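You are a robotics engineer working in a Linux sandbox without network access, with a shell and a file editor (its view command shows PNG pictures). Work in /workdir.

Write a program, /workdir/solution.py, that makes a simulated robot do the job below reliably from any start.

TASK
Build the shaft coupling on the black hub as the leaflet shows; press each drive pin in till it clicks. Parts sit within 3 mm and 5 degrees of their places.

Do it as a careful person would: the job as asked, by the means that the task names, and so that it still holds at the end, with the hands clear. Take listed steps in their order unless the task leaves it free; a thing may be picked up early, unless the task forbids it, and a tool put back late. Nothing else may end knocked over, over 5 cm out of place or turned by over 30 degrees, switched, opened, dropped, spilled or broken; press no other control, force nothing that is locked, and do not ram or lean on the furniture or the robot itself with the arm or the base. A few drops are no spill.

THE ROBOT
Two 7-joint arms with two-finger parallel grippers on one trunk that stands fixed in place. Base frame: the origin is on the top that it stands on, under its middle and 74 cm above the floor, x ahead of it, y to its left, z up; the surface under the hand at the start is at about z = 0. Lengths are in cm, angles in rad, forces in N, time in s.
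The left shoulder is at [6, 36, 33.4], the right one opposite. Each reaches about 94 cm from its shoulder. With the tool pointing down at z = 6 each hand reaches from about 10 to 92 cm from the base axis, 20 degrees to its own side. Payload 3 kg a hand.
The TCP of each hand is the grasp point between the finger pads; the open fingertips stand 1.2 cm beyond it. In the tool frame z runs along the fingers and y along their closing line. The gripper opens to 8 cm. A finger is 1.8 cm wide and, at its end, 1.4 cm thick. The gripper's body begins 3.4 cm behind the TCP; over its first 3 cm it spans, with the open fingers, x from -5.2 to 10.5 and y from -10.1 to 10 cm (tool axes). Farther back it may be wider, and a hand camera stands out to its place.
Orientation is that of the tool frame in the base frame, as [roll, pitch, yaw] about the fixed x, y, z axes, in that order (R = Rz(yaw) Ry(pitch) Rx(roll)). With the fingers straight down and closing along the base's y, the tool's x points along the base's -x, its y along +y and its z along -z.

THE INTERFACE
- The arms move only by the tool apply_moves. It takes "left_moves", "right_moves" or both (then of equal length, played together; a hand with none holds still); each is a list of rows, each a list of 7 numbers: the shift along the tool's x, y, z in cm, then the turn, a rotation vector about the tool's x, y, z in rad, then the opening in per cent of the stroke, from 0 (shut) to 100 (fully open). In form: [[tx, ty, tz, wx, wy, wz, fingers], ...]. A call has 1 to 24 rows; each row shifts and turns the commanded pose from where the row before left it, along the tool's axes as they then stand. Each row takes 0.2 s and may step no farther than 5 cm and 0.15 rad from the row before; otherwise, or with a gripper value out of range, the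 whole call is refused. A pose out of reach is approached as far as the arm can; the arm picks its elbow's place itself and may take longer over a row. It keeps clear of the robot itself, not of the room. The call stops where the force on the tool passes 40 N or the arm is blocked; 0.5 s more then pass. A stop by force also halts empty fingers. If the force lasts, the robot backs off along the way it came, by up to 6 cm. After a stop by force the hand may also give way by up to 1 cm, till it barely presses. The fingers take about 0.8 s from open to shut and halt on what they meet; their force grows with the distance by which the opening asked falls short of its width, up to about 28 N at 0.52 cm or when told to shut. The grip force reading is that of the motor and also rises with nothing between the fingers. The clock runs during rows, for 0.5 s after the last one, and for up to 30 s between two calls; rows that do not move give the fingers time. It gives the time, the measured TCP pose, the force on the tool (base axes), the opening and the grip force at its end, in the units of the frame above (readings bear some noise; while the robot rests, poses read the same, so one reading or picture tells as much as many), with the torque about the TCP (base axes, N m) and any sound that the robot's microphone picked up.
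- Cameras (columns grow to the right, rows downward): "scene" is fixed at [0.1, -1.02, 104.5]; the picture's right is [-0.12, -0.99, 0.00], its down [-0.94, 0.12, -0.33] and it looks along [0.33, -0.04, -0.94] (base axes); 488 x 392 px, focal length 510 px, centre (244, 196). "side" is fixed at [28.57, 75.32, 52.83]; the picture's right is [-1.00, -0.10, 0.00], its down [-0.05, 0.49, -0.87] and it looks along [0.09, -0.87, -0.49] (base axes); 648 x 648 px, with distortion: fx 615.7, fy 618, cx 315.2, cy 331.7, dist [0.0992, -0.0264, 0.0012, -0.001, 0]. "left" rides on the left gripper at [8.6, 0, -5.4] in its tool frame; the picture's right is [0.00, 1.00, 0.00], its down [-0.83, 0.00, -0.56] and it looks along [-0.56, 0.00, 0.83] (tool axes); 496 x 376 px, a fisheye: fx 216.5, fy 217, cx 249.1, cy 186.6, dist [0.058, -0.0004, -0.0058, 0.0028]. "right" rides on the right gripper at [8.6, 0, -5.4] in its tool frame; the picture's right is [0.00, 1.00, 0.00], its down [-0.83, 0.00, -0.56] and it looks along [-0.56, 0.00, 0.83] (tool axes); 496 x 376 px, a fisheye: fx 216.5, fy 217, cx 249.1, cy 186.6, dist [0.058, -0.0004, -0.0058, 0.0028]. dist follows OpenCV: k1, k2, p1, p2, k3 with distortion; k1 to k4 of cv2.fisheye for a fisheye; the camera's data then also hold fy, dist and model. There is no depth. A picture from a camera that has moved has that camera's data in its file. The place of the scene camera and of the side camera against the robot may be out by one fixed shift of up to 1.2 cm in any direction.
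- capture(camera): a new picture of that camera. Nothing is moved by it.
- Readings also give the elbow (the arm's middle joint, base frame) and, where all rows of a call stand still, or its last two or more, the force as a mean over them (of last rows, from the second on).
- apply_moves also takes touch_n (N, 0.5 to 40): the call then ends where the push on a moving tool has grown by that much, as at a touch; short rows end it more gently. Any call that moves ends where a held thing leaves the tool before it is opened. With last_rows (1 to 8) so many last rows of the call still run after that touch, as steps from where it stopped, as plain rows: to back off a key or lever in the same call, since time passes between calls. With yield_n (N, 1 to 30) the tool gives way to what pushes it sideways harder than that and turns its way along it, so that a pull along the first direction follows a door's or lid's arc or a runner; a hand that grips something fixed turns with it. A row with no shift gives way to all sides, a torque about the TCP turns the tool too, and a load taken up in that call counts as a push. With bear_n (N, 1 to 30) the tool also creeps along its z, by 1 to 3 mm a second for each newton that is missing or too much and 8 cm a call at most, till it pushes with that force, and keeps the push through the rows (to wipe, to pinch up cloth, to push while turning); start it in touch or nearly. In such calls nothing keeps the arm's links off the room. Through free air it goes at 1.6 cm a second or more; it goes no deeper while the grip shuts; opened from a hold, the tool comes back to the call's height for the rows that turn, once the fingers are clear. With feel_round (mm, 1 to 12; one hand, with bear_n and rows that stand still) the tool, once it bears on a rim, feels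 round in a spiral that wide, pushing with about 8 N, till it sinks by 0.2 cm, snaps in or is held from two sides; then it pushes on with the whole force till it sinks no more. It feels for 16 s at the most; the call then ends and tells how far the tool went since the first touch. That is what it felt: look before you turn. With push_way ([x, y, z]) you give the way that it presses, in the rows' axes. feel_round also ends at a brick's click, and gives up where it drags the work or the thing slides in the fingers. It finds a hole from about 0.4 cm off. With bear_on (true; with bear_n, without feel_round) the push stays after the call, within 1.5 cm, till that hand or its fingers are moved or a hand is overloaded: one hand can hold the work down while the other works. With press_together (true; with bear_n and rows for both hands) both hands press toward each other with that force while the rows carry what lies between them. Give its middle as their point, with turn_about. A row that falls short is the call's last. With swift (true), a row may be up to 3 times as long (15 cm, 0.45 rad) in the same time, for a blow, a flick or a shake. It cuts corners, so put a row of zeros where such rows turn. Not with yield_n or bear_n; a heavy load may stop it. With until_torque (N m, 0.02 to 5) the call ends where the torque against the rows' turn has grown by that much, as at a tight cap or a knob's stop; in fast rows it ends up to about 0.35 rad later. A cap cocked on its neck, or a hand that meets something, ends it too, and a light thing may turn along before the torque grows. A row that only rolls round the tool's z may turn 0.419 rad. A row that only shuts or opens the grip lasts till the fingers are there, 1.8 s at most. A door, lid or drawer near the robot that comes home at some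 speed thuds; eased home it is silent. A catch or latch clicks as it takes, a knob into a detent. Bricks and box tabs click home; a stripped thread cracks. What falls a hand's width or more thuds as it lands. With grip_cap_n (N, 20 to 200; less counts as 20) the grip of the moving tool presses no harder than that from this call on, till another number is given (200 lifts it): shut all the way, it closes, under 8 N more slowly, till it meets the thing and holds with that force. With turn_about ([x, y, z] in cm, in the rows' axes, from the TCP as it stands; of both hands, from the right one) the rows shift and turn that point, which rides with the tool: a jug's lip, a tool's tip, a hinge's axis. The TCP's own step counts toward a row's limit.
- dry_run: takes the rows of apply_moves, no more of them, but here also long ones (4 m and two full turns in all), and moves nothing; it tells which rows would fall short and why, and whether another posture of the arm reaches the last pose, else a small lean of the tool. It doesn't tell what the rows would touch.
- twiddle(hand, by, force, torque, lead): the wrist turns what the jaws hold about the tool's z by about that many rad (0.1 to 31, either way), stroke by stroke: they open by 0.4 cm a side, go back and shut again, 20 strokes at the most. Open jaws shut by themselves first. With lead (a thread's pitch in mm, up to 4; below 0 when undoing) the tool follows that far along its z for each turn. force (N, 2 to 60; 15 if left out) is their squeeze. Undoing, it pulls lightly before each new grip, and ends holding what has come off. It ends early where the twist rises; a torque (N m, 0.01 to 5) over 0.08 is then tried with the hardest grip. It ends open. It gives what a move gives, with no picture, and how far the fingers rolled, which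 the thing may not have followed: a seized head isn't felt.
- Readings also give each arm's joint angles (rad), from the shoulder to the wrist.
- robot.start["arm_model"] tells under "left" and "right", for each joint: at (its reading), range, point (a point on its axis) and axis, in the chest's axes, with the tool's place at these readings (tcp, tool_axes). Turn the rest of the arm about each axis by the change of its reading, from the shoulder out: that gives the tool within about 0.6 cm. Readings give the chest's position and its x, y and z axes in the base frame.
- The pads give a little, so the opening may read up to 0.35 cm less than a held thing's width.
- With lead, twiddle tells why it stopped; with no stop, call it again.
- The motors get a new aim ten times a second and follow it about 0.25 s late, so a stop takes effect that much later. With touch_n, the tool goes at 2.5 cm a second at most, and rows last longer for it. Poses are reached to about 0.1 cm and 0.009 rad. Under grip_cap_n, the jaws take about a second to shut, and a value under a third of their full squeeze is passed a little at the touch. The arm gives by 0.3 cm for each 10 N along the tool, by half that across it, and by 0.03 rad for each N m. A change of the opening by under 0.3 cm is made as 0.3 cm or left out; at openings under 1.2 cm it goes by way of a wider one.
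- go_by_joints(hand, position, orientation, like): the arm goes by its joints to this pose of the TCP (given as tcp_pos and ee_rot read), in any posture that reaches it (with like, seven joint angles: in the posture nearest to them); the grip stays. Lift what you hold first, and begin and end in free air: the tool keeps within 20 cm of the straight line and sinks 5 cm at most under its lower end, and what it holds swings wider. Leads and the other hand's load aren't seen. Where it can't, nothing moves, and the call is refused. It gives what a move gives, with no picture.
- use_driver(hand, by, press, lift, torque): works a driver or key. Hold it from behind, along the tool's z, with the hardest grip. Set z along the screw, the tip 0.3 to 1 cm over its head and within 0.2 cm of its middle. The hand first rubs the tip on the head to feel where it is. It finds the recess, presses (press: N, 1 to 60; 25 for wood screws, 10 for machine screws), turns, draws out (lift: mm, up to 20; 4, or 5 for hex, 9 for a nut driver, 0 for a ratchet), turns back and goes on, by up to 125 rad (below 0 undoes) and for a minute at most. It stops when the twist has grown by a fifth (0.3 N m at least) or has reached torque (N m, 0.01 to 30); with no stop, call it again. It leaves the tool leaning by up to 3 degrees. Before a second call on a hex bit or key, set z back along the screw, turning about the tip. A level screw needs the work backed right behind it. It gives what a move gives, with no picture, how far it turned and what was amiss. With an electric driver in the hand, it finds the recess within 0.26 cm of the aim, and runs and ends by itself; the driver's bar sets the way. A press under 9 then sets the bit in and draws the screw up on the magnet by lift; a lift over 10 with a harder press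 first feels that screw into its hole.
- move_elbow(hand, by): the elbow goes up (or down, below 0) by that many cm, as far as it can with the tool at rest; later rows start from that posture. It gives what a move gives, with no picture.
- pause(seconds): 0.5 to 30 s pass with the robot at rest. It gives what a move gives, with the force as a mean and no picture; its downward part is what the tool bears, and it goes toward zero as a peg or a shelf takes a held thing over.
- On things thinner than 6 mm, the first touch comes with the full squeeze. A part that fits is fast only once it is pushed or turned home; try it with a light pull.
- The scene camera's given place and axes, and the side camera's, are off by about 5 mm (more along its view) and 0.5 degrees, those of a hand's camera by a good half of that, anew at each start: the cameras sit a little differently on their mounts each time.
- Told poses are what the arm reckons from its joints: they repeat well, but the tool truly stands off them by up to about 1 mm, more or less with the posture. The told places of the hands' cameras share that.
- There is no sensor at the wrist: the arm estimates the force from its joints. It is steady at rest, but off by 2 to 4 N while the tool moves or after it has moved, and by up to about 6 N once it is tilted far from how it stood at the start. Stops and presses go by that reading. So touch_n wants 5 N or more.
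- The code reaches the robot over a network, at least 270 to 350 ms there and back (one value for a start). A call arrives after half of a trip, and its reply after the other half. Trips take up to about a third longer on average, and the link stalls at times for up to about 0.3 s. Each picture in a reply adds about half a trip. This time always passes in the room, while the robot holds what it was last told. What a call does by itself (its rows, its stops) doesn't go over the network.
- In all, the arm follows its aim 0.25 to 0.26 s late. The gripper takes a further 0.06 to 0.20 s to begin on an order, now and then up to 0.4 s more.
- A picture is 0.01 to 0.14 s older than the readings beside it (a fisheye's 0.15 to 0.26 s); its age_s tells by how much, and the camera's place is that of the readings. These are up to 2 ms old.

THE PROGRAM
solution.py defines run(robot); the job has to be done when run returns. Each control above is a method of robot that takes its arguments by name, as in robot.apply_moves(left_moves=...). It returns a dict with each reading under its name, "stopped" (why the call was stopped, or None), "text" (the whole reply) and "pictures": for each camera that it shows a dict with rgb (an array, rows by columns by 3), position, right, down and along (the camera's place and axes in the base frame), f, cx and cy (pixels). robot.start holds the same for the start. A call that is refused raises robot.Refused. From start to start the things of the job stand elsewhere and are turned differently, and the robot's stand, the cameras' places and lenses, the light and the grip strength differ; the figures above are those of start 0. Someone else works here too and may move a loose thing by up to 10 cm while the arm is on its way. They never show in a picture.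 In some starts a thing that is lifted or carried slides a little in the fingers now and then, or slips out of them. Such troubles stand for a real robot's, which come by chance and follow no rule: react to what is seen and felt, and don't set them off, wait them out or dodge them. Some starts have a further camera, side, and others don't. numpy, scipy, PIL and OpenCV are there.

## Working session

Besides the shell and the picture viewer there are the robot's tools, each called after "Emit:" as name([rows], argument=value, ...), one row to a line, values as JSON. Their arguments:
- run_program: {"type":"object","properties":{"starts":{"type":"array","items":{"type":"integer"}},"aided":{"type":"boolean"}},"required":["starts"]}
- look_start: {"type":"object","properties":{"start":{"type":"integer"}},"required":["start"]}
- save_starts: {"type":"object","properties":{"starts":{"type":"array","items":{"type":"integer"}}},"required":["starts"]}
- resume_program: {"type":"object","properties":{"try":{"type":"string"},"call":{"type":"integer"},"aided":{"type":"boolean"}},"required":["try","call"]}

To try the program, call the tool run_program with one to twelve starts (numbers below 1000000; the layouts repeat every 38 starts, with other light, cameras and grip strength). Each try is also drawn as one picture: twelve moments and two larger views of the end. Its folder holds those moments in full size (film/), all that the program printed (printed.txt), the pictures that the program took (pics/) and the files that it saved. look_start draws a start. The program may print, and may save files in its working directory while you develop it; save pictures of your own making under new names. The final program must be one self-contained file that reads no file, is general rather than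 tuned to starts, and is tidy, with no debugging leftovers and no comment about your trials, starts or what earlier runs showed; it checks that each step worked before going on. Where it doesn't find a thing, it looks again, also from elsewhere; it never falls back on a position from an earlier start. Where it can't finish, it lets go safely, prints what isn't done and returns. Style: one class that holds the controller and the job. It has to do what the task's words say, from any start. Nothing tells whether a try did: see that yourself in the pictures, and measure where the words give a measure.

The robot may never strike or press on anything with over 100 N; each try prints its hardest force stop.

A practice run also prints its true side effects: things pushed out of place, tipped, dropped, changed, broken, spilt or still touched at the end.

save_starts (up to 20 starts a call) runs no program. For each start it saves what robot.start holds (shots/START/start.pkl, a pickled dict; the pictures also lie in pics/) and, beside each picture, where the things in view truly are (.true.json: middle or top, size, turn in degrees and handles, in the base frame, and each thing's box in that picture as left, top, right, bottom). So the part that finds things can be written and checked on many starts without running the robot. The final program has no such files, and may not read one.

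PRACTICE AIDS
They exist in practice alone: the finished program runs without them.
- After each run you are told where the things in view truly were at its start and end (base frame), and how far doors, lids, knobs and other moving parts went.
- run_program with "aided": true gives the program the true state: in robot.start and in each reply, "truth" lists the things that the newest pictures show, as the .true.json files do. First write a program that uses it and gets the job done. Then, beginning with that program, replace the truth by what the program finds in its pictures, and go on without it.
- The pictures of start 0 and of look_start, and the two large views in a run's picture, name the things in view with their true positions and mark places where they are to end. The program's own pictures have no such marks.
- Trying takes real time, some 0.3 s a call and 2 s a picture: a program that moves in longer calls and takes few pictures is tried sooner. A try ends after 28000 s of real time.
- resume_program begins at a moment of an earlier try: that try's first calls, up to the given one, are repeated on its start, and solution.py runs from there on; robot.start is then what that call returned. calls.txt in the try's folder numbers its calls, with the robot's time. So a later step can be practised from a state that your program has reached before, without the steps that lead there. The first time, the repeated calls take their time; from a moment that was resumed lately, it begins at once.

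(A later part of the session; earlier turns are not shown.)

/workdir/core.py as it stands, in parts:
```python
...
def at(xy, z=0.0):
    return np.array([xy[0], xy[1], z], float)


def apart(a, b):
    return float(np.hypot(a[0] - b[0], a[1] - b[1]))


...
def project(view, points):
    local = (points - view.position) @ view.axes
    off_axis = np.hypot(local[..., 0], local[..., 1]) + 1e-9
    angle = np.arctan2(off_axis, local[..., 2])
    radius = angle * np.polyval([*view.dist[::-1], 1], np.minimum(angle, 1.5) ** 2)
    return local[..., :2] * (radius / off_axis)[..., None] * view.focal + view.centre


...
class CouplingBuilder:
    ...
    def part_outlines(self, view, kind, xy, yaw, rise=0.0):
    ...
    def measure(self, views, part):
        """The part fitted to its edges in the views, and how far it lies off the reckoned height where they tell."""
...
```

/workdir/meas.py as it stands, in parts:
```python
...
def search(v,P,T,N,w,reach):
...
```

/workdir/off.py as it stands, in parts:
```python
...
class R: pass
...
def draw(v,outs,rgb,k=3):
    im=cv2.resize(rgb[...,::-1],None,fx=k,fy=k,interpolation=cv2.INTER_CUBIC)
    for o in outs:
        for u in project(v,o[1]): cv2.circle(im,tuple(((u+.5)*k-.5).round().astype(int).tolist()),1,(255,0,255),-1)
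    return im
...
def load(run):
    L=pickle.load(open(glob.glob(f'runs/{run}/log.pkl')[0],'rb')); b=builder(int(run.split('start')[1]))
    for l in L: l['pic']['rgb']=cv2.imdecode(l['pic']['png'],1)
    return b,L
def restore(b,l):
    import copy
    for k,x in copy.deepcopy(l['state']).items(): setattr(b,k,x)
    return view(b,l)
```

Emit:
run_program(starts=[0,3,4,6,7,9], aided=true)

```text
start 0: the program ran to its end; ended at 1435 s after 676 calls; force stops 0; side effects: none; picture: runs/017_start0/film.png
truly, at the start (base frame, cm): driving hub middle [27.9, -8.6, 2.7], turned 179.0 degrees; brass collar middle [58.8, 23.9, 0.4], turned -175.0 degrees; rubber buffer middle [33.0, -21.9, 1.0], turned 19.0 degrees; brass collar middle [18.8, 7.5, 0.4], turned -16.0 degrees; rubber buffer middle [49.8, -15.9, 1.0], turned -127.0 degrees; brass collar middle [44.7, -28.4, 0.4], turned 44.0 degrees; rubber buffer middle [28.2, -20.0, 1.0], turned -169.0 degrees; brass collar middle [44.2, 10.5, 0.4], turned -134.0 degrees; rubber buffer middle [13.5, -20.5, 1.0], turned -105.0 degrees; brass collar middle [42.5, 28.2, 0.4], turned 177.0 degrees; rubber buffer middle [23.1, -28.8, 1.0], turned 177.0 degrees; brass collar middle [17.1, 16.1, 0.4], turned 65.0 degrees; rubber buffer middle [37.7, -18.9, 1.0], turned 92.0 degrees; nylon spacer middle [51.7, -5.0, 0.5], turned 2.0 degrees; driven hub middle [38.9, -42.5, 2.3], turned -101.0 degrees; drive pin middle [41.8, -2.5, 0.7], turned -170.0 degrees
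truly, at the end (base frame, cm): driving hub middle [27.6, -8.6, 2.7], turned 180.0 degrees; brass collar middle [30.0, -12.7, 4.2], turned 169.0 degrees; rubber buffer middle [25.3, -4.7, 5.6], turned -55.0 degrees; brass collar middle [32.4, -8.6, 4.2], turned 133.0 degrees; rubber buffer middle [23.0, -8.6, 5.6], turned 106.0 degrees; brass collar middle [25.3, -4.6, 4.2], turned 150.0 degrees; rubber buffer middle [32.4, -8.6, 5.6], turned 73.0 degrees; brass collar middle [30.0, -4.6, 4.2], turned 59.0 degrees; rubber buffer middle [25.3, -12.7, 5.6], turned -88.0 degrees; brass collar middle [25.3, -12.7, 4.2], turned 56.0 degrees; rubber buffer middle [30.0, -12.7, 5.6], turned -135.0 degrees; brass collar middle [23.0, -8.6, 4.2], turned 65.0 degrees; rubber buffer middle [29.9, -4.6, 5.6], turned 44.0 degrees; nylon spacer middle [27.7, -8.6, 4.3], turned 1.0 degrees; driven hub middle [38.6, -42.4, 2.3], turned -101.0 degrees; drive pin middle [25.3, -12.7, 4.6], turned 30.0 degrees
the right hand has not got hold of the cover
the right hand has not got hold of the cover
the right hand has not got hold of the cover
the right hand has not got hold of the cover
the right hand has not got hold of the cover
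the right hand has not got hold of the cover
the right hand has not got hold of the cover
the right hand has not got hold of the cover
the right hand has not got hold of the cover
the right hand has not got hold of the cover
the right hand has not got hold of the cover
the right hand has not got hold of the cover
Traceback (most recent call last):
  File "solution.py", line 1292, in run
    try: b.build()
         ~~~~~~~^^
  File "solution.py", line 1233, in build
    self.persist(self.fit, kind, index)
    ~~~~~~~~~~~~^^^^^^^^^^^^^^^^^^^^^^^
  File "solution.py", line 1225, in persist
    raise RuntimeError("gave up after twelve tries")
RuntimeError: gave up after twelve tries

start 3: the program ran to its end; ended at 1755 s after 930 calls; force stops 0; side effects: none; picture: runs/017_start3/film.png
truly, at the start (base frame, cm): driving hub middle [14.8, 1.9, 2.7], turned -167.0 degrees; brass collar middle [26.4, 5.3, 0.4], turned 146.0 degrees; rubber buffer middle [23.0, 14.9, 1.0], turned -174.0 degrees; brass collar middle [22.9, 24.0, 0.4], turned 43.0 degrees; rubber buffer middle [45.3, -22.0, 1.0], turned 10.0 degrees; brass collar middle [48.4, 25.1, 0.4], turned -17.0 degrees; rubber buffer middle [28.8, -3.1, 1.0], turned 85.0 degrees; brass collar middle [53.1, 10.6, 0.4], turned -104.0 degrees; rubber buffer middle [49.2, -14.7, 1.0], turned 71.0 degrees; brass collar middle [30.1, 34.3, 0.4], turned -14.0 degrees; rubber buffer middle [36.7, -10.4, 1.0], turned -148.0 degrees; brass collar middle [28.1, 14.7, 0.4], turned -76.0 degrees; rubber buffer middle [25.3, -20.3, 1.0], turned -97.0 degrees; nylon spacer middle [45.1, -4.9, 0.5], turned 88.0 degrees; driven hub middle [28.8, -37.3, 2.3], turned 179.0 degrees; drive pin middle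 [36.2, 38.1, 0.7], turned 143.0 degrees
truly, at the end (base frame, cm): driving hub middle [20.2, 1.9, 2.7], turned -170.0 degrees; brass collar middle [21.9, 6.3, 4.2], turned 23.0 degrees; rubber buffer middle [24.9, 2.8, 5.6], turned -35.0 degrees; brass collar middle [17.3, 5.6, 4.2], turned 68.0 degrees; rubber buffer middle [23.3, -1.7, 5.6], turned -152.0 degrees; brass collar middle [23.3, -1.7, 4.2], turned 7.0 degrees; rubber buffer middle [17.3, 5.6, 5.6], turned 178.0 degrees; brass collar middle [15.6, 1.1, 4.2], turned 85.0 degrees; rubber buffer middle [18.6, -2.5, 5.6], turned 54.0 degrees; brass collar middle [18.6, -2.4, 4.2], turned 110.0 degrees; rubber buffer middle [22.0, 6.3, 5.6], turned -64.0 degrees; brass collar middle [24.9, 2.7, 4.2], turned 85.0 degrees; rubber buffer middle [15.6, 1.1, 5.6], turned 169.0 degrees; nylon spacer middle [20.3, 1.9, 4.3], turned 144.0 degrees; driven hub middle [29.7, -37.0, 2.3], turned 179.0 degrees; drive pin middle [18.6, -2.5, 4.6], turned -102.0 degrees
the pin slipped out of the left hand
the left arm finds no way to [ 29. -37.   9.]
the left arm finds no way to [ 29. -37.   9.]
the left hand has not got hold of the cover
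the left hand has not got hold of the cover
the left hand has not got hold of the cover
the left arm finds no way to [ 30. -37.   9.]
the left hand has not got hold of the cover
the left hand has not got hold of the cover
the left hand has not got hold of the cover
the left hand has not got hold of the cover
the left hand has not got hold of the cover
Traceback (most recent call last):
  File "solution.py", line 1292, in run
    try: b.build()
         ~~~~~~~^^
  File "solution.py", line 1233, in build
    self.persist(self.fit, kind, index)
    ~~~~~~~~~~~~^^^^^^^^^^^^^^^^^^^^^^^
  File "solution.py", line 1225, in persist
    raise RuntimeError("gave up after twelve tries")
RuntimeError: gave up after twelve tries

start 4: the program ran to its end; ended at 1382 s after 702 calls; force stops 0; side effects: none; picture: runs/017_start4/film.png
truly, at the start (base frame, cm): driving hub middle [29.0, 5.4, 2.7], turned 32.0 degrees; brass collar middle [51.3, 30.3, 0.4], turned -121.0 degrees; rubber buffer middle [27.4, -8.4, 1.0], turned -62.0 degrees; brass collar middle [45.1, 24.9, 0.4], turned 136.0 degrees; rubber buffer middle [36.3, -33.1, 1.0], turned -114.0 degrees; brass collar middle [50.5, 7.3, 0.4], turned 8.0 degrees; rubber buffer middle [29.8, -28.5, 1.0], turned 3.0 degrees; brass collar middle [24.9, 23.3, 0.4], turned -69.0 degrees; rubber buffer middle [42.1, 2.8, 1.0], turned 0.0 degrees; brass collar middle [30.4, 35.0, 0.4], turned -28.0 degrees; rubber buffer middle [51.1, -7.0, 1.0], turned -149.0 degrees; brass collar middle [57.9, 27.8, 0.4], turned -135.0 degrees; rubber buffer middle [17.0, -12.2, 1.0], turned 166.0 degrees; nylon spacer middle [42.9, -4.4, 0.5], turned -163.0 degrees; driven hub middle [39.8, -17.3, 2.3], turned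 -93.0 degrees; drive pin middle [43.5, 39.0, 0.7], turned 7.0 degrees
truly, at the end (base frame, cm): driving hub middle [28.9, 5.3, 2.7], turned 31.0 degrees; brass collar middle [24.9, 2.8, 4.2], turned 106.0 degrees; rubber buffer middle [32.9, 7.8, 5.6], turned -15.0 degrees; brass collar middle [28.8, 10.0, 4.2], turned 45.0 degrees; rubber buffer middle [28.9, 0.5, 5.6], turned 15.0 degrees; brass collar middle [32.9, 7.8, 4.2], turned 18.0 degrees; rubber buffer middle [24.8, 2.8, 5.6], turned 36.0 degrees; brass collar middle [33.0, 3.0, 4.2], turned 67.0 degrees; rubber buffer middle [33.0, 3.0, 5.6], turned -174.0 degrees; brass collar middle [24.8, 7.5, 4.2], turned 33.0 degrees; rubber buffer middle [24.8, 7.5, 5.6], turned 62.0 degrees; brass collar middle [29.0, 0.5, 4.2], turned 46.0 degrees; rubber buffer middle [28.7, 10.0, 5.6], turned 156.0 degrees; nylon spacer middle [28.9, 5.3, 4.3], turned -102.0 degrees; driven hub middle [39.4, -17.5, 2.3], turned -92.0 degrees; drive pin middle [24.8, 7.5, 4.6], turned 165.0 degrees
the pin slipped out of the left hand
the left hand has not got hold of the pin
the pin slipped out of the right hand
the left hand has not got hold of the cover
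the left hand has not got hold of the cover
the left hand has not got hold of the cover
the left hand has not got hold of the cover
the left hand has not got hold of the cover
the left hand has not got hold of the cover
the left hand has not got hold of the cover
the left hand has not got hold of the cover
the left hand has not got hold of the cover
the left hand has not got hold of the cover
the left hand has not got hold of the cover
the left hand has not got hold of the cover
Traceback (most recent call last):
  File "solution.py", line 1292, in run
    try: b.build()
         ~~~~~~~^^
  File "solution.py", line 1233, in build
    self.persist(self.fit, kind, index)
    ~~~~~~~~~~~~^^^^^^^^^^^^^^^^^^^^^^^
  File "solution.py", line 1225, in persist
    raise RuntimeError("gave up after twelve tries")
RuntimeError: gave up after twelve tries

start 6: the program ran to its end; ended at 1436 s after 720 calls; force stops 0; side effects: none; picture: runs/017_start6/film.png
truly, at the start (base frame, cm): driving hub middle [33.1, 2.4, 2.7], turned -91.0 degrees; brass collar middle [24.6, 23.6, 0.4], turned 71.0 degrees; rubber buffer middle [10.6, -6.2, 1.0], turned -2.0 degrees; brass collar middle [44.1, 19.0, 0.4], turned 40.0 degrees; rubber buffer middle [30.3, -24.1, 1.0], turned 149.0 degrees; brass collar middle [34.2, 36.5, 0.4], turned -174.0 degrees; rubber buffer middle [22.0, -11.1, 1.0], turned -91.0 degrees; brass collar middle [44.4, 29.3, 0.4], turned -103.0 degrees; rubber buffer middle [45.0, -7.2, 1.0], turned 156.0 degrees; brass collar middle [70.1, 27.9, 0.4], turned 5.0 degrees; rubber buffer middle [47.7, -2.2, 1.0], turned 61.0 degrees; brass collar middle [49.9, 27.1, 0.4], turned -2.0 degrees; rubber buffer middle [24.3, -31.0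, 1.0], turned -7.0 degrees; nylon spacer middle [46.2, 7.6, 0.5], turned 14.0 degrees; driven hub middle [46.5, -19.7, 2.3], turned -175.0 degrees; drive pin middle [11.4, 13.3, 0.7], turned 116.0 degrees
truly, at the end (base frame, cm): driving hub middle [33.1, 2.2, 2.7], turned -92.0 degrees; brass collar middle [33.3, 6.9, 4.2], turned -37.0 degrees; rubber buffer middle [29.0, -0.1, 5.6], turned -94.0 degrees; brass collar middle [37.2, 4.4, 4.2], turned -131.0 degrees; rubber buffer middle [33.0, -2.5, 5.6], turned -32.0 degrees; brass collar middle [33.0, -2.5, 4.2], turned 168.0 degrees; rubber buffer middle [29.2, 4.7, 5.6], turned -70.0 degrees; brass collar middle [29.1, 4.7, 4.2], turned -75.0 degrees; rubber buffer middle [37.2, 4.4, 5.6], turned -103.0 degrees; brass collar middle [37.1, -0.3, 4.2], turned -176.0 degrees; rubber buffer middle [33.3, 6.9, 5.6], turned 57.0 degrees; brass collar middle [29.0, -0.1, 4.2], turned 10.0 degrees; rubber buffer middle [37.1, -0.2, 5.6], turned -133.0 degrees; nylon spacer middle [33.2, 2.2, 4.3], turned -17.0 degrees; driven hub middle [46.1, -19.7, 2.3], turned -175.0 degrees; drive pin middle [37.2, 4.4, 4.6], turned 41.0 degrees
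the left arm falls short of its goal
the None slipped out of the left hand
the None slipped out of the left hand
the None slipped out of the left hand
the None slipped out of the left hand
the left hand has not got hold of the cover
the left hand has not got hold of the cover
the left hand has not got hold of the cover
the left hand has not got hold of the cover
the left hand has not got hold of the cover
the left hand has not got hold of the cover
the left hand has not got hold of the cover
the left hand has not got hold of the cover
the left hand has not got hold of the cover
the left hand has not got hold of the cover
the left hand has not got hold of the cover
the left hand has not got hold of the cover
Traceback (most recent call last):
  File "solution.py", line 1292, in run
    try: b.build()
         ~~~~~~~^^
  File "solution.py", line 1233, in build
    self.persist(self.fit, kind, index)
    ~~~~~~~~~~~~^^^^^^^^^^^^^^^^^^^^^^^
  File "solution.py", line 1225, in persist
    raise RuntimeError("gave up after twelve tries")
RuntimeError: gave up after twelve tries

start 7: the program ran to its end; ended at 1288 s after 643 calls; force stops 0; side effects: none; picture: runs/017_start7/film.png
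truly, at the start (base frame, cm): driving hub middle [31.8, -0.7, 2.7], turned -91.0 degrees; brass collar middle [40.2, 36.5, 0.4], turned -73.0 degrees; rubber buffer middle [49.8, 6.8, 1.0], turned -116.0 degrees; brass collar middle [23.6, 26.6, 0.4], turned 72.0 degrees; rubber buffer middle [43.3, 11.4, 1.0], turned -98.0 degrees; brass collar middle [36.2, 11.8, 0.4], turned 77.0 degrees; rubber buffer middle [32.4, -20.0, 1.0], turned -180.0 degrees; brass collar middle [49.5, 24.3, 0.4], turned -76.0 degrees; rubber buffer middle [16.9, 11.6, 1.0], turned 129.0 degrees; brass collar middle [54.3, 21.7, 0.4], turned 58.0 degrees; rubber buffer middle [34.7, -13.1, 1.0], turned -127.0 degrees; brass collar middle [65.4, 20.0, 0.4], turned -56.0 degrees; rubber buffer middle [29.8, -27.2, 1.0], turned 131.0 degrees; nylon spacer middle [50.8, -6.9, 0.5], turned -161.0 degrees; driven hub middle [47.1, -22.2, 2.3], turned 3.0 degrees; drive pin middle [41.7, -9.9, 0.7], turned 107.0 degrees
truly, at the end (base frame, cm): driving hub middle [31.7, -0.8, 2.7], turned -90.0 degrees; brass collar middle [31.7, -5.5, 4.2], turned 125.0 degrees; rubber buffer middle [31.7, -5.5, 5.6], turned -165.0 degrees; brass collar middle [31.7, 3.9, 4.2], turned 27.0 degrees; rubber buffer middle [31.8, 3.8, 5.6], turned -135.0 degrees; brass collar middle [35.7, 1.5, 4.2], turned 179.0 degrees; rubber buffer middle [27.7, 1.5, 5.6], turned 45.0 degrees; brass collar middle [27.7, 1.5, 4.2], turned -106.0 degrees; rubber buffer middle [27.7, -3.0, 7.1], turned 10.0 degrees; brass collar middle [27.7, -3.2, 4.2], turned -95.0 degrees; rubber buffer middle [35.7, 1.5, 5.6], turned 141.0 degrees; brass collar middle [35.9, -3.2, 4.2], turned -71.0 degrees; rubber buffer middle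 [35.9, -3.2, 5.6], turned -7.0 degrees; nylon spacer middle [31.8, -0.8, 4.3], turned -56.0 degrees; driven hub middle [47.1, -22.5, 2.3], turned 2.0 degrees; drive pin middle [31.7, 3.8, 4.6], turned 97.0 degrees
the left hand has not got hold of the cover
the left hand has not got hold of the cover
the left hand has not got hold of the cover
the left hand has not got hold of the cover
the left hand has not got hold of the cover
the left hand has not got hold of the cover
the left hand has not got hold of the cover
the left hand has not got hold of the cover
the left hand has not got hold of the cover
the left hand has not got hold of the cover
the left hand has not got hold of the cover
the left hand has not got hold of the cover
Traceback (most recent call last):
  File "solution.py", line 1292, in run
    try: b.build()
         ~~~~~~~^^
  File "solution.py", line 1233, in build
    self.persist(self.fit, kind, index)
    ~~~~~~~~~~~~^^^^^^^^^^^^^^^^^^^^^^^
  File "solution.py", line 1225, in persist
    raise RuntimeError("gave up after twelve tries")
RuntimeError: gave up after twelve tries

start 9: the program ran to its end; ended at 1397 s after 683 calls; force stops 1, the hardest at 40 N; side effects: none; picture: runs/017_start9/film.png
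truly, at the start (base frame, cm): driving hub middle [16.6, 19.1, 2.7], turned 114.0 degrees; brass collar middle [21.5, -1.9, 0.4], turned -170.0 degrees; rubber buffer middle [24.6, -19.1, 1.0], turned 10.0 degrees; brass collar middle [42.7, -9.0, 0.4], turned -53.0 degrees; rubber buffer middle [13.4, -11.4, 1.0], turned 51.0 degrees; brass collar middle [28.5, -1.3, 0.4], turned -13.0 degrees; rubber buffer middle [39.5, -4.1, 1.0], turned 154.0 degrees; brass collar middle [44.8, -2.7, 0.4], turned 9.0 degrees; rubber buffer middle [10.1, -18.3, 1.0], turned -156.0 degrees; brass collar middle [56.7, 36.6, 0.4], turned -127.0 degrees; rubber buffer middle [24.3, -29.8, 1.0], turned -178.0 degrees; brass collar middle [50.9, 6.3, 0.4], turned 26.0 degrees; rubber buffer middle [33.7, -5.1, 1.0], turned 160.0 degrees; nylon spacer middle [50.9, -7.6, 0.5], turned -157.0 degrees; driven hub middle [43.2, -20.4, 2.3], turned 12.0 degrees; drive pin middle [38.2, 2.8, 0.7], turned 152.0 degrees
truly, at the end (base frame, cm): driving hub middle [22.1, 10.2, 2.7], turned 116.0 degrees; brass collar middle [26.8, 9.9, 4.2], turned 97.0 degrees; rubber buffer middle [17.4, 10.6, 5.6], turned 110.0 degrees; brass collar middle [17.4, 10.6, 4.2], turned -12.0 degrees; rubber buffer middle [20.1, 14.4, 5.6], turned -22.0 degrees; brass collar middle [24.7, 14.1, 4.2], turned -92.0 degrees; rubber buffer middle [24.7, 14.1, 5.6], turned -56.0 degrees; brass collar middle [20.0, 14.4, 4.2], turned 103.0 degrees; rubber buffer middle [19.5, 6.3, 5.6], turned -114.0 degrees; brass collar middle [24.1, 6.0, 4.2], turned 95.0 degrees; rubber buffer middle [24.2, 6.0, 5.6], turned 161.0 degrees; brass collar middle [19.4, 6.3, 4.2], turned -97.0 degrees; rubber buffer middle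 [26.4, 9.9, 7.3], turned 99.0 degrees; nylon spacer middle [22.1, 10.2, 4.3], turned -162.0 degrees; driven hub middle [42.6, -20.6, 2.3], turned 12.0 degrees; drive pin middle [20.1, 14.4, 4.6], turned 120.0 degrees
the right hand has not got hold of the cover
the right hand has not got hold of the cover
the right hand has not got hold of the cover
the right hand has not got hold of the cover
the right hand has not got hold of the cover
the right hand has not got hold of the cover
the right hand has not got hold of the cover
the right hand has not got hold of the cover
the right hand has not got hold of the cover
the right hand has not got hold of the cover
the right hand has not got hold of the cover
the right hand has not got hold of the cover
Traceback (most recent call last):
  File "solution.py", line 1292, in run
    try: b.build()
         ~~~~~~~^^
  File "solution.py", line 1233, in build
    self.persist(self.fit, kind, index)
    ~~~~~~~~~~~~^^^^^^^^^^^^^^^^^^^^^^^
  File "solution.py", line 1225, in persist
    raise RuntimeError("gave up after twelve tries")
RuntimeError: gave up after twelve tries
```

```bash
cd /workdir; n=$(grep -n "TROUBLE.*cover" runs/017_start7/out.txt | head -1 | cut -d: -f1); sed -n $((n-14)),${n}p runs/017_start7/out.txt | cut -c1-200; for s in 7 9; do echo == $s; grep "^SHORT\|^INHAND\|^PRESS\|^SHOWS\|WALL" runs/017_start$s/out.txt | awk '/^SHOWS/{print l " | " $0; l=""; next}{l=l" | "$0}' | sed 's/np.float64//g; s/False/F/g; s/True/T/g; s/  */ /g; s/INHAND [a-z]* //; s/SHORT [a-z]* //; s/SHOWS //' | cut -c1-220; done
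```

```text
525 1112.8 persist/fit/seat/look_at_hub/look_at/travel/follow l [29.07, -5.49, 13.05] F [-0.9, -0.9, 0.4] w 1.83 0.0 [ 1.1  0.2 -0.1  2.5  0.   0.5 -1.1] 
526 persist/fit/seat/look_at_hub/look_at/look left PIC
     m hub 1 [31.79 -0.88] 0.526 rise -0.18 fit 0.5 ('err', [-0.01, -0.08])
SHOWS buffer 5 False 0.25 [1.0, 1.0, 1.0, 1.0, 1.0, 1.0] [([0.07, -0.0, 5.6], 0)]
527 1117.2 persist/fit/pick/look_at/travel/follow l [44.78, -20.38, 21.32] F [-1.4, 0.5, 0.6] w 1.83 0.1 [ 1.   0.5 -0.1  1.6  0.   1.  -2.9] 
528 persist/fit/pick/look_at/look left PIC
529 1119.7 persist/fit/pick/travel/follow l [47.11, -22.32, 9.14] F [-1.1, 0.1, 1.0] w 1.83 0.1 [ 1.   0.8 -0.   1.5  0.   0.8 -2.9] 
530 persist/fit/pick/look left PIC
     m cover 1 [ 47.18 -22.3 ] 0.043 rise -0.12 fit 0.6 ('err', [0.08, -0.1])
     m cover 2 [ 47.14 -22.31] 0.045 rise -0.1 fit 0.68 ('err', [0.04, -0.11])
531 1123.3 persist/fit/pick/grip/lower/move l [47.07, -22.29, 4.04] F [-1.0, 1.3, 1.1] w 6.06 0.0 
532 1124.8 persist/fit/pick/grip/lower/move l [47.07, -22.28, 3.46] F [-0.4, 0.9, 0.9] w 6.06 0.1 
533 1126.4 persist/fit/pick/grip/close_on/set_fingers/move l [47.07, -22.28, 3.48] F [-0.3, 3.8, 4.1] w 4.83 41.1 
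534 1128.5 persist/fit/pick/grip/close_on/release/set_fingers/move l [47.05, -22.26, 3.47] F [-1.1, 0.9, 1.8] w 5.52 0.1 
TROUBLE the left hand has not got hold of the cover
== 7
 | [0.04 0. 1.37] [ 0.24 -0.16 -0.06] 0.0 0.39 | F [-0.08 0.01 0.02] | spacer 6 F 0.02 [1.0] [([-0.16, 0.03, 4.3], 0)]
 | F [-0.01 -0.01 1.52] | pin 0 T -0.07 [1.0, 0.0, 0.3, 0.1, 0.4, 0.0] []
 | F [-0.05 0. 1.26] | pin 1 T -0.16 [1.0, 1.0, 0.0, 0.3, 0.5, 0.4] [([-0.16, 0.03, 4.6], 0)]
 | F [0.01 0.03 1.54] | pin 2 T -0.04 [1.0, 1.0, 1.0, 0.0, 0.0, 0.6] []
 | F [-0.04 -0.07 1.28] | pin 3 T -0.08 [1.0, 1.0, 1.0, 1.0, 0.0, 0.2] []
 | F [ 0.01 -0.02 1.38] | pin 4 T -0.13 [1.0, 1.0, 1.0, 1.0, 1.0, 0.1] []
 | F [ 0.07 -0.07 1.34] | pin 5 T -0.0 [1.0, 1.0, 1.0, 1.0, 1.0, 1.0] []
 | [-0.03 0. 1.46] [-0.26 -0.09 0.23] 0.0 0.75 | F [0.02 0.02 0. ] | collar 0 F 0.0 [0.8, 0.0, 0.0, 0.0, 0.0, 0.0] [([-0.06, 0.07, 4.2], 0)]
 | [-0.08 -0. 1.46] [-0.17 -0.19 0.15] 0.0 0.29 | F [-0.05 0.05 2.8 ] | collar 1 F 0.01 [0.8, 0.7, 0.0, 0.0, 0.0, 0.0] [([-0.18, 0.05, 4.2], 0)]
 | [ 0.02 -0. 1.32] [ 0.01 -0.04 0.12] 0.0 0.31 | F [-0.01 0.01 3.03] | collar 2 F 0.15 [0.7, 0.7, 0.8, 0.0, 0.0, 0.0] [([-0.14, 0.05, 4.2], 0)]
 | [ 0.01 -0. 1.35] [0.12 0.08 0.25] 0.0 0.56 | F [0.03 0.04 2.78] | collar 3 F 0.12 [0.7, 0.7, 0.8, 0.8, 0.0, 0.0] [([-0.21, -0.06, 4.2], 0)]
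 | [-0.01 0. 1.44] [-0.26 0.02 0.28] 0.0 0.3 | F [0.03 0.04 0.04] | collar 4 F 0.04 [0.7, 0.9, 0.7, 0.8, 0.7, 0.0] [([-0.05, -0.07, 4.2], 0)]
 | [-0.03 -0. 1.44] [-0.07 0. 0.14] 0.0 0.73 | F [ 0.04 -0.04 0.08] | collar 5 F 0.08 [0.7, 0.7, 0.9, 0.7, 0.8, 0.8] [([0.05, 0.04, 4.2], 0)]
 | [-0.05 -0. 2.06] [-1.5 -0.09 1.29] 0.0 0.97 | F [-0.02 -0. 1.95] | buffer 0 F -0.07 [0.9, 0.0, 0.0, 0.0, 0.0, 0.0] [([-0.12, 0.05, 5.6], 0)]
 | [0.01 0. 1.97] [-1.18 -0.04 1.07] 0.0 0.94 | F [ 0.05 -0.01 1.94] | PRESS buffer 1 F 0.19 | buffer 1 F 0.19 [1.0, 1.0, 0.0, 0.0, 0.0, 0.0] [([0.05, 0.04, 5.6], 0)]
 | [-0. 0. 2.38] [-0.88 0. 0.54] 0.0 0.99 | F [ 0. -0.02 1.64] | PRESS buffer 2 F 0.22 | PRESS buffer 2 F 0.22 | buffer 2 F 0.22 [1.0, 1.0, 1.0, 0.0, 0.0, 0.0] [([-0.04, 0.07, 5.6], 0)]
 | [-0.09 0. 2.18] [-0.83 -0.1 0.25] 0.0 0.75 | F [-0.03 0.09 1.41] | PRESS buffer 3 F 1.71 | PRESS buffer 3 F 1.76 | buffer 3 F 1.76 [1.0, 1.0, 1.0, 1.0, 0.0, 0.0] [([-0.11, 0.1, 7.1], 15)]
 | [ 0.08 -0. 2.21] [-1.04 0.07 0.6 ] 0.0 0.99 | F [0.01 0.04 1.66] | buffer 4 F -0.48 [1.0, 1.0, 1.0, 1.0, 1.0, 0.0] [([-0.17, -0.01, 5.6], 0)]
 | [-0.09 0. 2.43] [-1.08 0. 0.58] 0.0 0.97 | F [-0. -0.04 1.61] | PRESS buffer 5 F 0.27 | PRESS buffer 5 F 0.25 | buffer 5 F 0.25 [1.0, 1.0, 1.0, 1.0, 1.0, 1.0] [([0.07, -0.0, 5.6], 0)]
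== 9
 | [ 0. -0. 1.35] [-0.12 0.13 0.09] 0.0 0.66 | F [-0.01 0.01 1.38] | spacer 6 F -0.01 [1.0] [([0.15, -0.06, 4.3], 0)]
 | F [ 0.04 -0.02 1.25] | pin 0 T -0.2 [1.0, 0.0, 0.2, 0.2, 0.3, 0.0] []
 | F [ 0.11 -0.05 1.12] | pin 1 T -0.16 [1.0, 1.0, 0.0, 0.3, 0.3, 0.3] []
 | F [0.07 0.1 0.83] | pin 2 T -0.12 [1.0, 1.0, 1.0, 0.0, 0.3, 0.4] [([0.15, 0.07, 4.6], 1)]
 | F [0. 0.03 1.16] | pin 3 T -0.12 [1.0, 1.0, 1.0, 1.0, 0.7, 0.2] []
 | F [0.01 0.01 1.31] | PRESS pin 4 T -0.0 | pin 4 T -0.0 [1.0, 1.0, 1.0, 1.0, 1.0, 0.0] []
 | F [0.06 0. 1.31] | pin 5 T -0.2 [1.0, 1.0, 1.0, 1.0, 1.0, 1.0] []
 | [-0.02 -0. 1.42] [-0.13 0.17 0.2 ] 0.0 0.72 | F [0.08 0.01 2.82] | collar 0 F -0.04 [0.8, 0.0, 0.0, 0.0, 0.0, 0.0] [([0.02, -0.05, 4.2], 0)]
 | [-0.02 -0. 1.44] [ 0.21 0.27 -0.11] 0.0 0.77 | F [0.04 0.04 2.83] | collar 1 F -0.15 [0.7, 0.7, 0.0, 0.0, 0.0, 0.0] [([0.14, -0.04, 4.2], 0)]
 | [0.05 0. 1.3 ] [-0. 0.19 -0.07] 0.0 0.51 | F [0.07 0.04 2.74] | collar 2 F -0.0 [0.7, 0.8, 0.7, 0.0, 0.0, 0.0] [([0.11, -0.02, 4.2], 0)]
 | [ 0.03 -0. 1.37] [-0.17 0.17 0.19] 0.0 0.46 | F [-0.01 0.02 -0.11] | collar 3 F -0.11 [0.8, 0.7, 0.8, 0.8, 0.0, 0.0] [([0.19, -0.01, 4.2], 0)]
 | [0.04 0. 1.34] [-0. 0.05 -0.05] 0.0 0.38 | F [ 0.04 0.02 -0.03] | collar 4 F -0.03 [0.7, 0.8, 0.7, 0.8, 0.8, 0.0] [([-0.04, -0.05, 4.2], 0)]
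 | [0.08 0. 1.41] [0.15 0.11 0.01] 0.0 0.71 | F [ 0.03 -0.07 0.1 ] | collar 5 F 0.1 [0.8, 0.7, 0.7, 0.7, 0.7, 0.8] [([-0.01, -0.12, 4.2], 0)]
 | [0.05 0. 2.22] [-0.86 0.21 0.42] 0.0 0.96 | F [-0.03 0.02 1.25] | buffer 0 F 0.0 [1.0, 0.0, 0.0, 0.0, 0.0, 0.0] [([-0.23, 0.02, 7.3], 25)]
 | [-0.08 -0. 2.22] [-0.67 0.21 -0.04] 0.0 0.66 | F [-0.01 0.08 1.4 ] | PRESS buffer 1 F 0.04 | buffer 1 F 0.04 [1.0, 1.0, 0.0, 0.0, 0.0, 0.0] [([0.15, -0.01, 5.6], 0)]
 | [ 0.02 -0. 2.19] [-1.13 0.14 0.6 ] 0.0 0.98 | F [0.06 0.01 1.43] | PRESS buffer 2 F 0.03 | buffer 2 F 0.03 [1.0, 1.0, 1.0, 0.0, 0.0, 0.0] [([0.26, -0.02, 5.6], 0)]
 | [-0.04 -0. 2.25] [-0.86 0.05 0.41] 0.0 0.96 | F [0.04 0.01 1.53] | buffer 3 F -0.03 [1.0, 1.0, 1.0, 1.0, 0.0, 0.0] [([0.1, 0.11, 5.6], 1)]
 | [-0.07 0. 2.19] [-0.99 0.22 0.22] 0.0 0.74 | F [0.01 0.07 1.63] | buffer 4 F -0.32 [1.0, 1.0, 1.0, 1.0, 1.0, 0.0] [([0.07, -0.07, 5.6], 0)]
 | [-0.03 -0. 2.15] [-1.01 0.07 0.4 ] 0.0 0.97 | F [0.02 0.04 1.7 ] | buffer 5 F 0.04 [1.0, 1.0, 1.0, 1.0, 1.0, 1.0] [([0.12, -0.1, 5.6], 0)]
```

View /workdir/runs/017_start7/film.png

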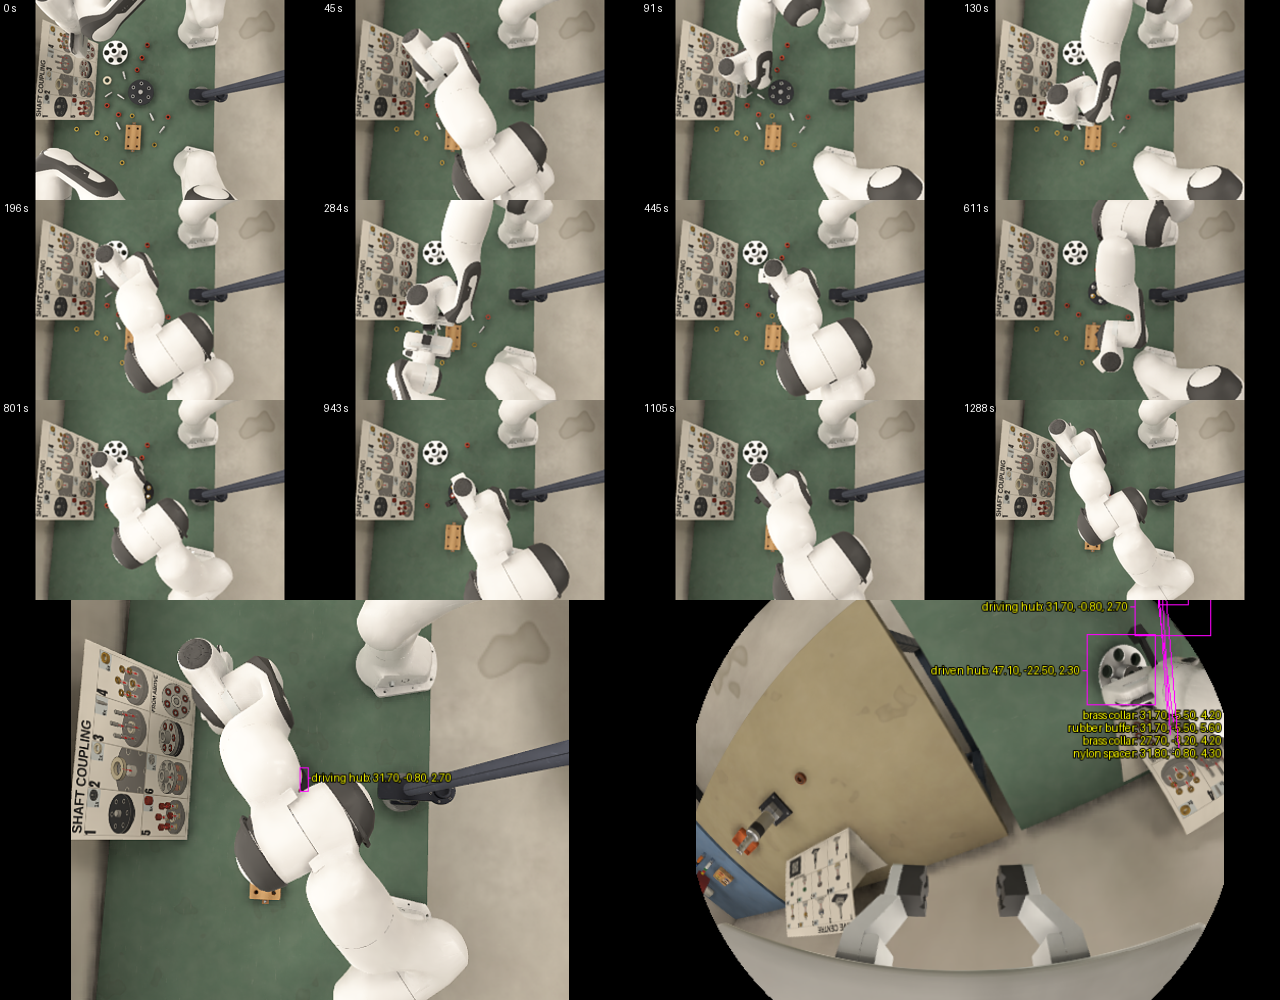

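```bash
cd /workdir; show(){ n=$(grep -n "^SHOWS $2" runs/$1/out.txt | head -1 | cut -d: -f1); sed -n $((n-$3)),${n}p runs/$1/out.txt | sed -e 's/stopped in row \([0-9]*\) ([a-z ]*): the force on the tool changed.*pose is now the measured one/TOUCH@\1/' -e 's/stopped in row \([0-9]*\) ([a-z ]*): the force on the tool changed[^<]*/TOUCH@\1 /' -e 's#persist/##; s#fit/##; s#/move##; s#look_at_hub/look_at#hub#; s#travel/follow#go#; s#set_fingers#f#; s#, #,#g; s/stopped in row.*measured one//; s/the [a-z]* tool went since the first touch//' | grep -v PIC | cut -c1-170; }; show 017_start9 "buffer 0" 24; show 017_start7 "buffer 3" 31; show 017_start7 "buffer 4" 13; declare -f show > show.sh; echo 'show "$@"' >> show.sh; chmod +x show.sh
```

```text
377 821.3 pick/go r [33.5,-5.05,7.52] F [-0.6,-1.6,-0.2] w 3.0 0.0 [ 0.9  0.2 -0.   2.7  0.   0.3 -0.2] 
     m buffer 1 [33.44 -5.1 ] 0.0 rise -0.0 fit 0.53 ('err',[-0.26,-0.0])
     m buffer 2 [33.6  -4.87] 0.0 rise -0.31 fit 0.59 ('err',[-0.1,0.23])
379 824.9 pick/grip/lower r [33.56,-4.78,2.45] F [-1.0,-1.6,-0.3] w 4.1 0.2 
380 826.3 pick/grip/lower r [33.57,-4.78,1.92] F [0.4,-0.4,-0.8] w 4.1 0.1 
381 827.7 pick/grip/close_on/f r [33.56,-4.79,1.92] F [0.5,-0.5,-0.8] w 2.79 0.0 
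382 829.2 pick/grip/close_on/f r [33.56,-4.78,1.91] F [0.5,-0.5,-0.5] w 2.31 7.2 
383 831.0 pick/withdraw r [33.58,-4.86,10.55] F [-0.6,-1.2,-0.4] w 2.31 6.9 <buffer [0.16 0.   0.85] 0>
384 834.0 seat/hub/go r [27.35,9.96,13.05] F [0.4,-0.2,-0.7] w 2.31 6.3 [ 1.2  0.2 -0.   2.4  0.   0.5  1.2] <buffer [0.15 0.03 0.95] 0>
     m hub 1 [21.97 10.26] -0.055 rise -0.06 fit 0.63 ('err',[-0.13,0.06])
INHAND buffer [0.05 0.   2.22] [-0.86  0.21  0.42] 0.0 0.96
386 836.0 seat/go r [26.66,9.98,10.49] F [-0.3,-1.1,0.2] w 2.31 6.5 [ 1.1  0.3  0.1  2.4 -0.1  0.5  1.2] <buffer [0.16 0.01 0.89] 0>
387 837.3 seat/thread/lower r [26.72,9.98,9.65] F [0.6,-2.0,-0.5] w 2.31 6.6 <buffer [0.12 0.01 0.85] 0>
388 840.9 seat/thread/lower r [26.65,10.02,8.01] F [0.4,-1.8,0.2] w 2.3 5.8 TOUCH@13 <buffer [ 0.25 -0.03  0.31] 12>
SHORT buffer False [-0.03  0.02  1.25]
389 843.7 seat/thread r [26.75,10.01,6.76] F [1.9,-5.4,10.2] w 2.44 11.1 <buffer [ 0.35 -0.03 -0.64] 22>
390 845.8 seat/release/f r [26.74,9.99,6.74] F [0.8,-1.0,-0.4] w 3.19 0.0 
391 847.0 seat/withdraw r [26.65,9.95,10.51] F [1.7,-0.9,-0.8] w 3.19 0.0 
392 848.1 seat/hub/go r [27.3,9.87,13.04] F [0.9,-0.1,0.3] w 3.19 0.1 [ 1.   0.2  0.1  2.4 -0.   0.5  1.2] 
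     m hub 1 [21.98 10.26] -0.058 rise -0.02 fit 0.54 ('err',[-0.12,0.06])
SHOWS buffer 0 False 0.0 [1.0,0.0,0.0,0.0,0.0,0.0] [([-0.23,0.02,7.3],25)]
     m buffer 1 [17.28 11.72] -0.0 rise -0.0 fit 0.55 ('err',[0.38,0.12])
     m buffer 2 [17.09 11.61] 0.0 rise -0.25 fit 0.66 ('err',[0.19,0.01])
457 986.4 pick/grip/lower r [17.13,11.67,2.42] F [-0.1,-0.7,0.1] w 4.08 0.1 
458 987.8 pick/grip/lower r [17.16,11.67,1.93] F [-0.7,-1.5,0.4] w 4.08 0.0 
459 989.2 pick/grip/close_on/f r [17.16,11.68,1.93] F [-0.8,-1.3,0.2] w 2.76 0.1 
460 990.7 pick/grip/close_on/f r [17.16,11.67,1.93] F [-0.8,-1.5,0.4] w 2.28 8.8 
461 992.5 pick/withdraw r [17.07,11.63,10.53] F [-0.2,-2.6,-0.5] w 2.28 8.2 <buffer [-0.16 -0.06  0.93] 0>
462 995.9 seat/hub/go r [31.73,4.45,13.0] F [-0.9,-1.3,0.0] w 2.28 8.0 [ 1.   0.2 -0.   2.5  0.   0.5 -0.6] <buffer [-0.15  0.02  0.9 ] 0>
     m hub 1 [31.89 -0.86] 0.518 rise -0.1 fit 0.51 ('err',[0.09,-0.06])
INHAND buffer [-0.09  0.    2.18] [-0.83 -0.1   0.25] 0.0 0.75
464 998.1 seat/go r [27.84,-3.21,10.36] F [0.0,-0.8,0.4] w 2.28 8.3 [ 1.   0.1 -0.   2.7  0.   0.3 -0.6] <buffer [-0.11  0.04  0.86] 0>
465 999.3 seat/thread/lower r [27.85,-3.24,9.61] F [-0.6,-2.0,0.1] w 2.28 8.2 <buffer [-0.14  0.05  0.91] 0>
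466 1002.9 seat/thread/lower r [27.81,-3.16,8.08] F [-1.2,-1.4,1.2] w 2.25 7.8 TOUCH@13 <buffer [-0.26  0.01  0.48] 10>
SHORT buffer False [-0.03  0.09  1.41]
467 1005.2 seat/thread r [27.83,-3.23,7.79] F [0.0,-0.2,-1.5] w 2.49 22.5 TOUCH@7 <buffer [-0.23  0.03  0.39] 13>
468 1006.9 seat/release/f r [27.91,-3.21,7.92] F [-0.8,-0.6,-0.4] w 3.18 0.1 
469 1008.1 seat/press/withdraw r [27.89,-3.23,10.6] F [-0.3,-0.9,-1.0] w 3.18 0.1 
470 1009.3 seat/press/f r [27.9,-3.21,10.59] F [-0.6,-0.9,-0.7] w 1.77 0.1 
471 1010.8 seat/press/lower r [27.88,-3.11,9.44] F [-1.7,-2.4,6.6] w 1.8 1.1 
472 1012.9 seat/press/lower r [27.83,-3.08,9.41] F [-2.2,-1.9,2.3] w 1.8 1.1 TOUCH@6 
PRESS buffer 3 False 1.71
473 1014.0 seat/press/withdraw r [27.91,-3.2,10.47] F [-0.3,-1.4,-1.0] w 1.77 0.0 
474 1015.1 seat/press/f r [27.92,-3.19,10.48] F [-0.4,-1.1,-1.1] w 1.77 0.0 
475 1016.8 seat/press/lower r [27.91,-3.22,9.46] F [-0.5,-1.5,1.2] w 1.8 0.3 TOUCH@3 
PRESS buffer 3 False 1.76
476 1017.8 seat/withdraw r [27.86,-3.29,10.47] F [-0.1,-1.5,0.1] w 1.77 0.1 
477 1019.3 seat/hub/go r [31.87,4.49,13.02] F [1.9,-1.9,-0.2] w 1.77 0.1 [ 1.   0.2  0.   2.5 -0.   0.5 -0.6] 
     m hub 1 [31.88 -0.82] 0.51 rise -0.0 fit 0.44 ('err',[0.08,-0.02])
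SHOWS buffer 3 False 1.76 [1.0,1.0,1.0,1.0,0.0,0.0] [([-0.11,0.1,7.1],15)]
     m hub 1 [31.94 -0.84] 0.514 rise -0.03 fit 0.57 ('err',[0.14,-0.04])
INHAND buffer [ 0.08 -0.    2.21] [-1.04  0.07  0.6 ] 0.0 0.99
490 1038.2 seat/go r [32.0,-5.51,10.52] F [-0.9,-1.7,0.2] w 2.28 8.0 [0.8 0.1 0.  2.7 0.  0.3 1.4] <buffer [0.36 0.03 0.92] 0>
491 1039.5 seat/thread/lower r [32.0,-5.52,9.75] F [-0.5,-2.3,-0.3] w 2.28 7.9 <buffer [0.37 0.04 0.95] 0>
492 1042.7 seat/thread/lower r [31.98,-5.5,8.44] F [-0.1,-0.2,-2.1] w 2.28 8.1 TOUCH@12 <buffer [0.34 0.03 0.74] 7>
SHORT buffer False [0.01 0.04 1.66]
493 1049.3 seat/thread r [32.08,-5.68,6.3] F [-1.0,-0.7,-1.0] w 2.49 22.7 : [0.06,-0.19,-2.13]  <buffer [ 0.39 -0.04  0.71] 2>
494 1051.0 seat/release/f r [32.08,-5.68,6.3] F [-1.1,-0.8,-1.1] w 3.18 0.0 
495 1052.2 seat/withdraw r [32.13,-5.76,10.45] F [0.3,-1.9,-1.5] w 3.18 0.0 
496 1053.6 seat/hub/go r [36.57,-3.57,12.97] F [0.7,-0.4,-1.3] w 3.18 0.0 [ 0.8  0.1  0.   2.6 -0.   0.5  1.4] 
     m hub 1 [31.92 -0.83] 0.513 rise -0.09 fit 0.54 ('err',[0.12,-0.03])
SHOWS buffer 4 False -0.48 [1.0,1.0,1.0,1.0,1.0,0.0] [([-0.17,-0.01,5.6],0)]
```

```bash
cd /workdir; cat > t.py <<'E'
from off import *
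import re
for s in (0,3,4,6,7,9):
    run=f'017_start{s}'; b,L=load(run); T=open(f'runs/{run}/out.txt').read().split('\n'); out=collections.defaultdict(list)
    for i,t in enumerate(T):
        if t.startswith('SHORT'):
            kind=t.split()[1]; n=int(T[i-1].split()[0]); l=[l for l in L if l['n']<n][-1]; R=l['pose'][1]
            m=re.search(r'first touch: \[(.*?)\]',T[i+1]); h=re.search(r'<.*\[(.*?)\] (\d+)>',T[i-2])
            d=R.T@np.array(eval(m.group(1))) if m else None
            out[kind].append(l['hand'][0]+('(%.2f %.2f)'%tuple(d[:2]) if m else '(--)')+('[%.2f]'%float(h.group(1).split()[0]) if h else ''))
    for k in('pin','collar','buffer'): print(s,k,*out[k])
b,L=load('017_start9'); ims=[]
for l in [l for l in L if 'pick' in l['who'] and l['n']>370][:8]:
    v=restore(b,l); c=v.tool[0]+v.tool[1]@[0,0,8]
    p=min([p for p in b.parts if p.kind=='buffer'],key=lambda p:apart(p.xy,c)); p=b.measure([v],p)
    im=draw(v,b.part_outlines(v,'buffer',p.xy,0),l['pic']['rgb'],4); u=(project(v,at(p.xy,1))*4).astype(int)
    ims.append(cv2.copyMakeBorder(im,150,150,150,150,0)[u[1]:u[1]+300,u[0]:u[0]+300])
cv2.imwrite('v/a.png',np.vstack([np.hstack(ims[:4]),np.hstack(ims[4:8])]))
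E
python3 t.py
```

```text
0 pin r(-0.02 0.02) l(-0.16 0.14) l(-0.37 -0.03) l(-0.43 0.00) l(-0.45 -0.18)[0.11] l(-0.48 -0.07)
0 collar r(--)[0.02] r(--)[0.01] l(--)[0.07] r(--)[0.05] l(--)[-0.13] l(--)[-0.09]
0 buffer l(-0.07 0.04)[0.08] l(-0.15 0.27)[0.03] l(-0.07 0.14)[0.12] l(-0.06 -0.11)[0.08] l(--)[0.13] l(-0.02 -0.03)[0.07]
3 pin l(--) r(-0.00 0.05) r(0.00 0.00) l(-0.56 0.35) l(-0.28 -0.07)[0.24] r(-0.06 -0.09)
3 collar r(0.21 -0.18)[-0.06] r(--)[0.02] r(-0.00 0.08)[0.10] r(-0.13 0.18)[0.01] r(-0.25 -0.49)[-0.13] l(--)[-0.06]
3 buffer r(--)[0.01] r(-0.03 0.13)[0.30] r(--)[-0.02] l(-0.15 -0.08)[0.05] l(-0.04 -0.09)[0.07] l(-0.03 -0.05)[0.06]
4 pin l(-0.33 -0.22) r(-0.06 0.06) l(-0.20 0.01) r(-0.23 -0.16)[-0.04] r(0.03 -0.03) r(-0.21 -0.28)
4 collar r(--)[0.07] r(--)[-0.02] r(--)[-0.05] r(--)[-0.08] l(0.05 -0.04)[-0.18] l(--)[-0.08]
4 buffer l(--)[0.08] l(0.31 0.02)[0.17] l(--)[0.07] r(0.03 0.00)[0.13] l(-0.28 -0.14)[0.14] l(--)[0.26]
6 pin l(-0.07 0.34)[0.14] r(0.01 0.00) r(-0.01 -0.03) r(--) r(-0.19 0.00) r(-0.02 0.11)
6 collar r(-0.25 -0.48)[0.04] r(--)[0.08] r(--)[-0.08] r(--)[0.11] r(--)[-0.15] l(--)[0.03]
6 buffer l(--)[0.15] l(--)[0.17] l(--)[0.10] l(-0.26 -0.03)[0.13] l(-0.04 0.06)[0.05] l(--)[0.09]
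7 pin l(-0.48 0.08) r(0.19 0.20)[-0.01] l(-0.24 -0.08) l(-0.01 -0.02) l(-0.34 -0.08) l(-0.01 -0.02)
7 collar l(--)[0.02] r(0.04 0.07)[-0.15] r(0.12 0.10)[-0.24] r(-0.34 0.11)[0.11] l(--)[-0.07] l(--)[0.04]
7 buffer l(0.10 0.18)[0.02] l(-0.11 0.04)[0.04] l(-0.16 -0.17)[0.19] r(--)[-0.14] r(-0.16 -0.14)[0.37] l(0.03 -0.04)[0.15]
9 pin r(-0.01 -0.08) r(0.01 -0.03) r(-0.02 -0.07)[0.15] r(0.13 -0.07) r(-0.02 0.01) r(0.03 -0.04)
9 collar r(-0.00 -0.07)[0.06] r(-0.04 -0.14)[0.09] r(0.11 0.04)[-0.07] r(--)[0.15] r(--)[-0.10] l(--)[0.14]
9 buffer r(--)[0.12] r(--)[-0.07] r(--)[0.26] r(--)[0.15] r(0.08 -0.01)[-0.07] r(-0.06 0.13)[0.17]
```

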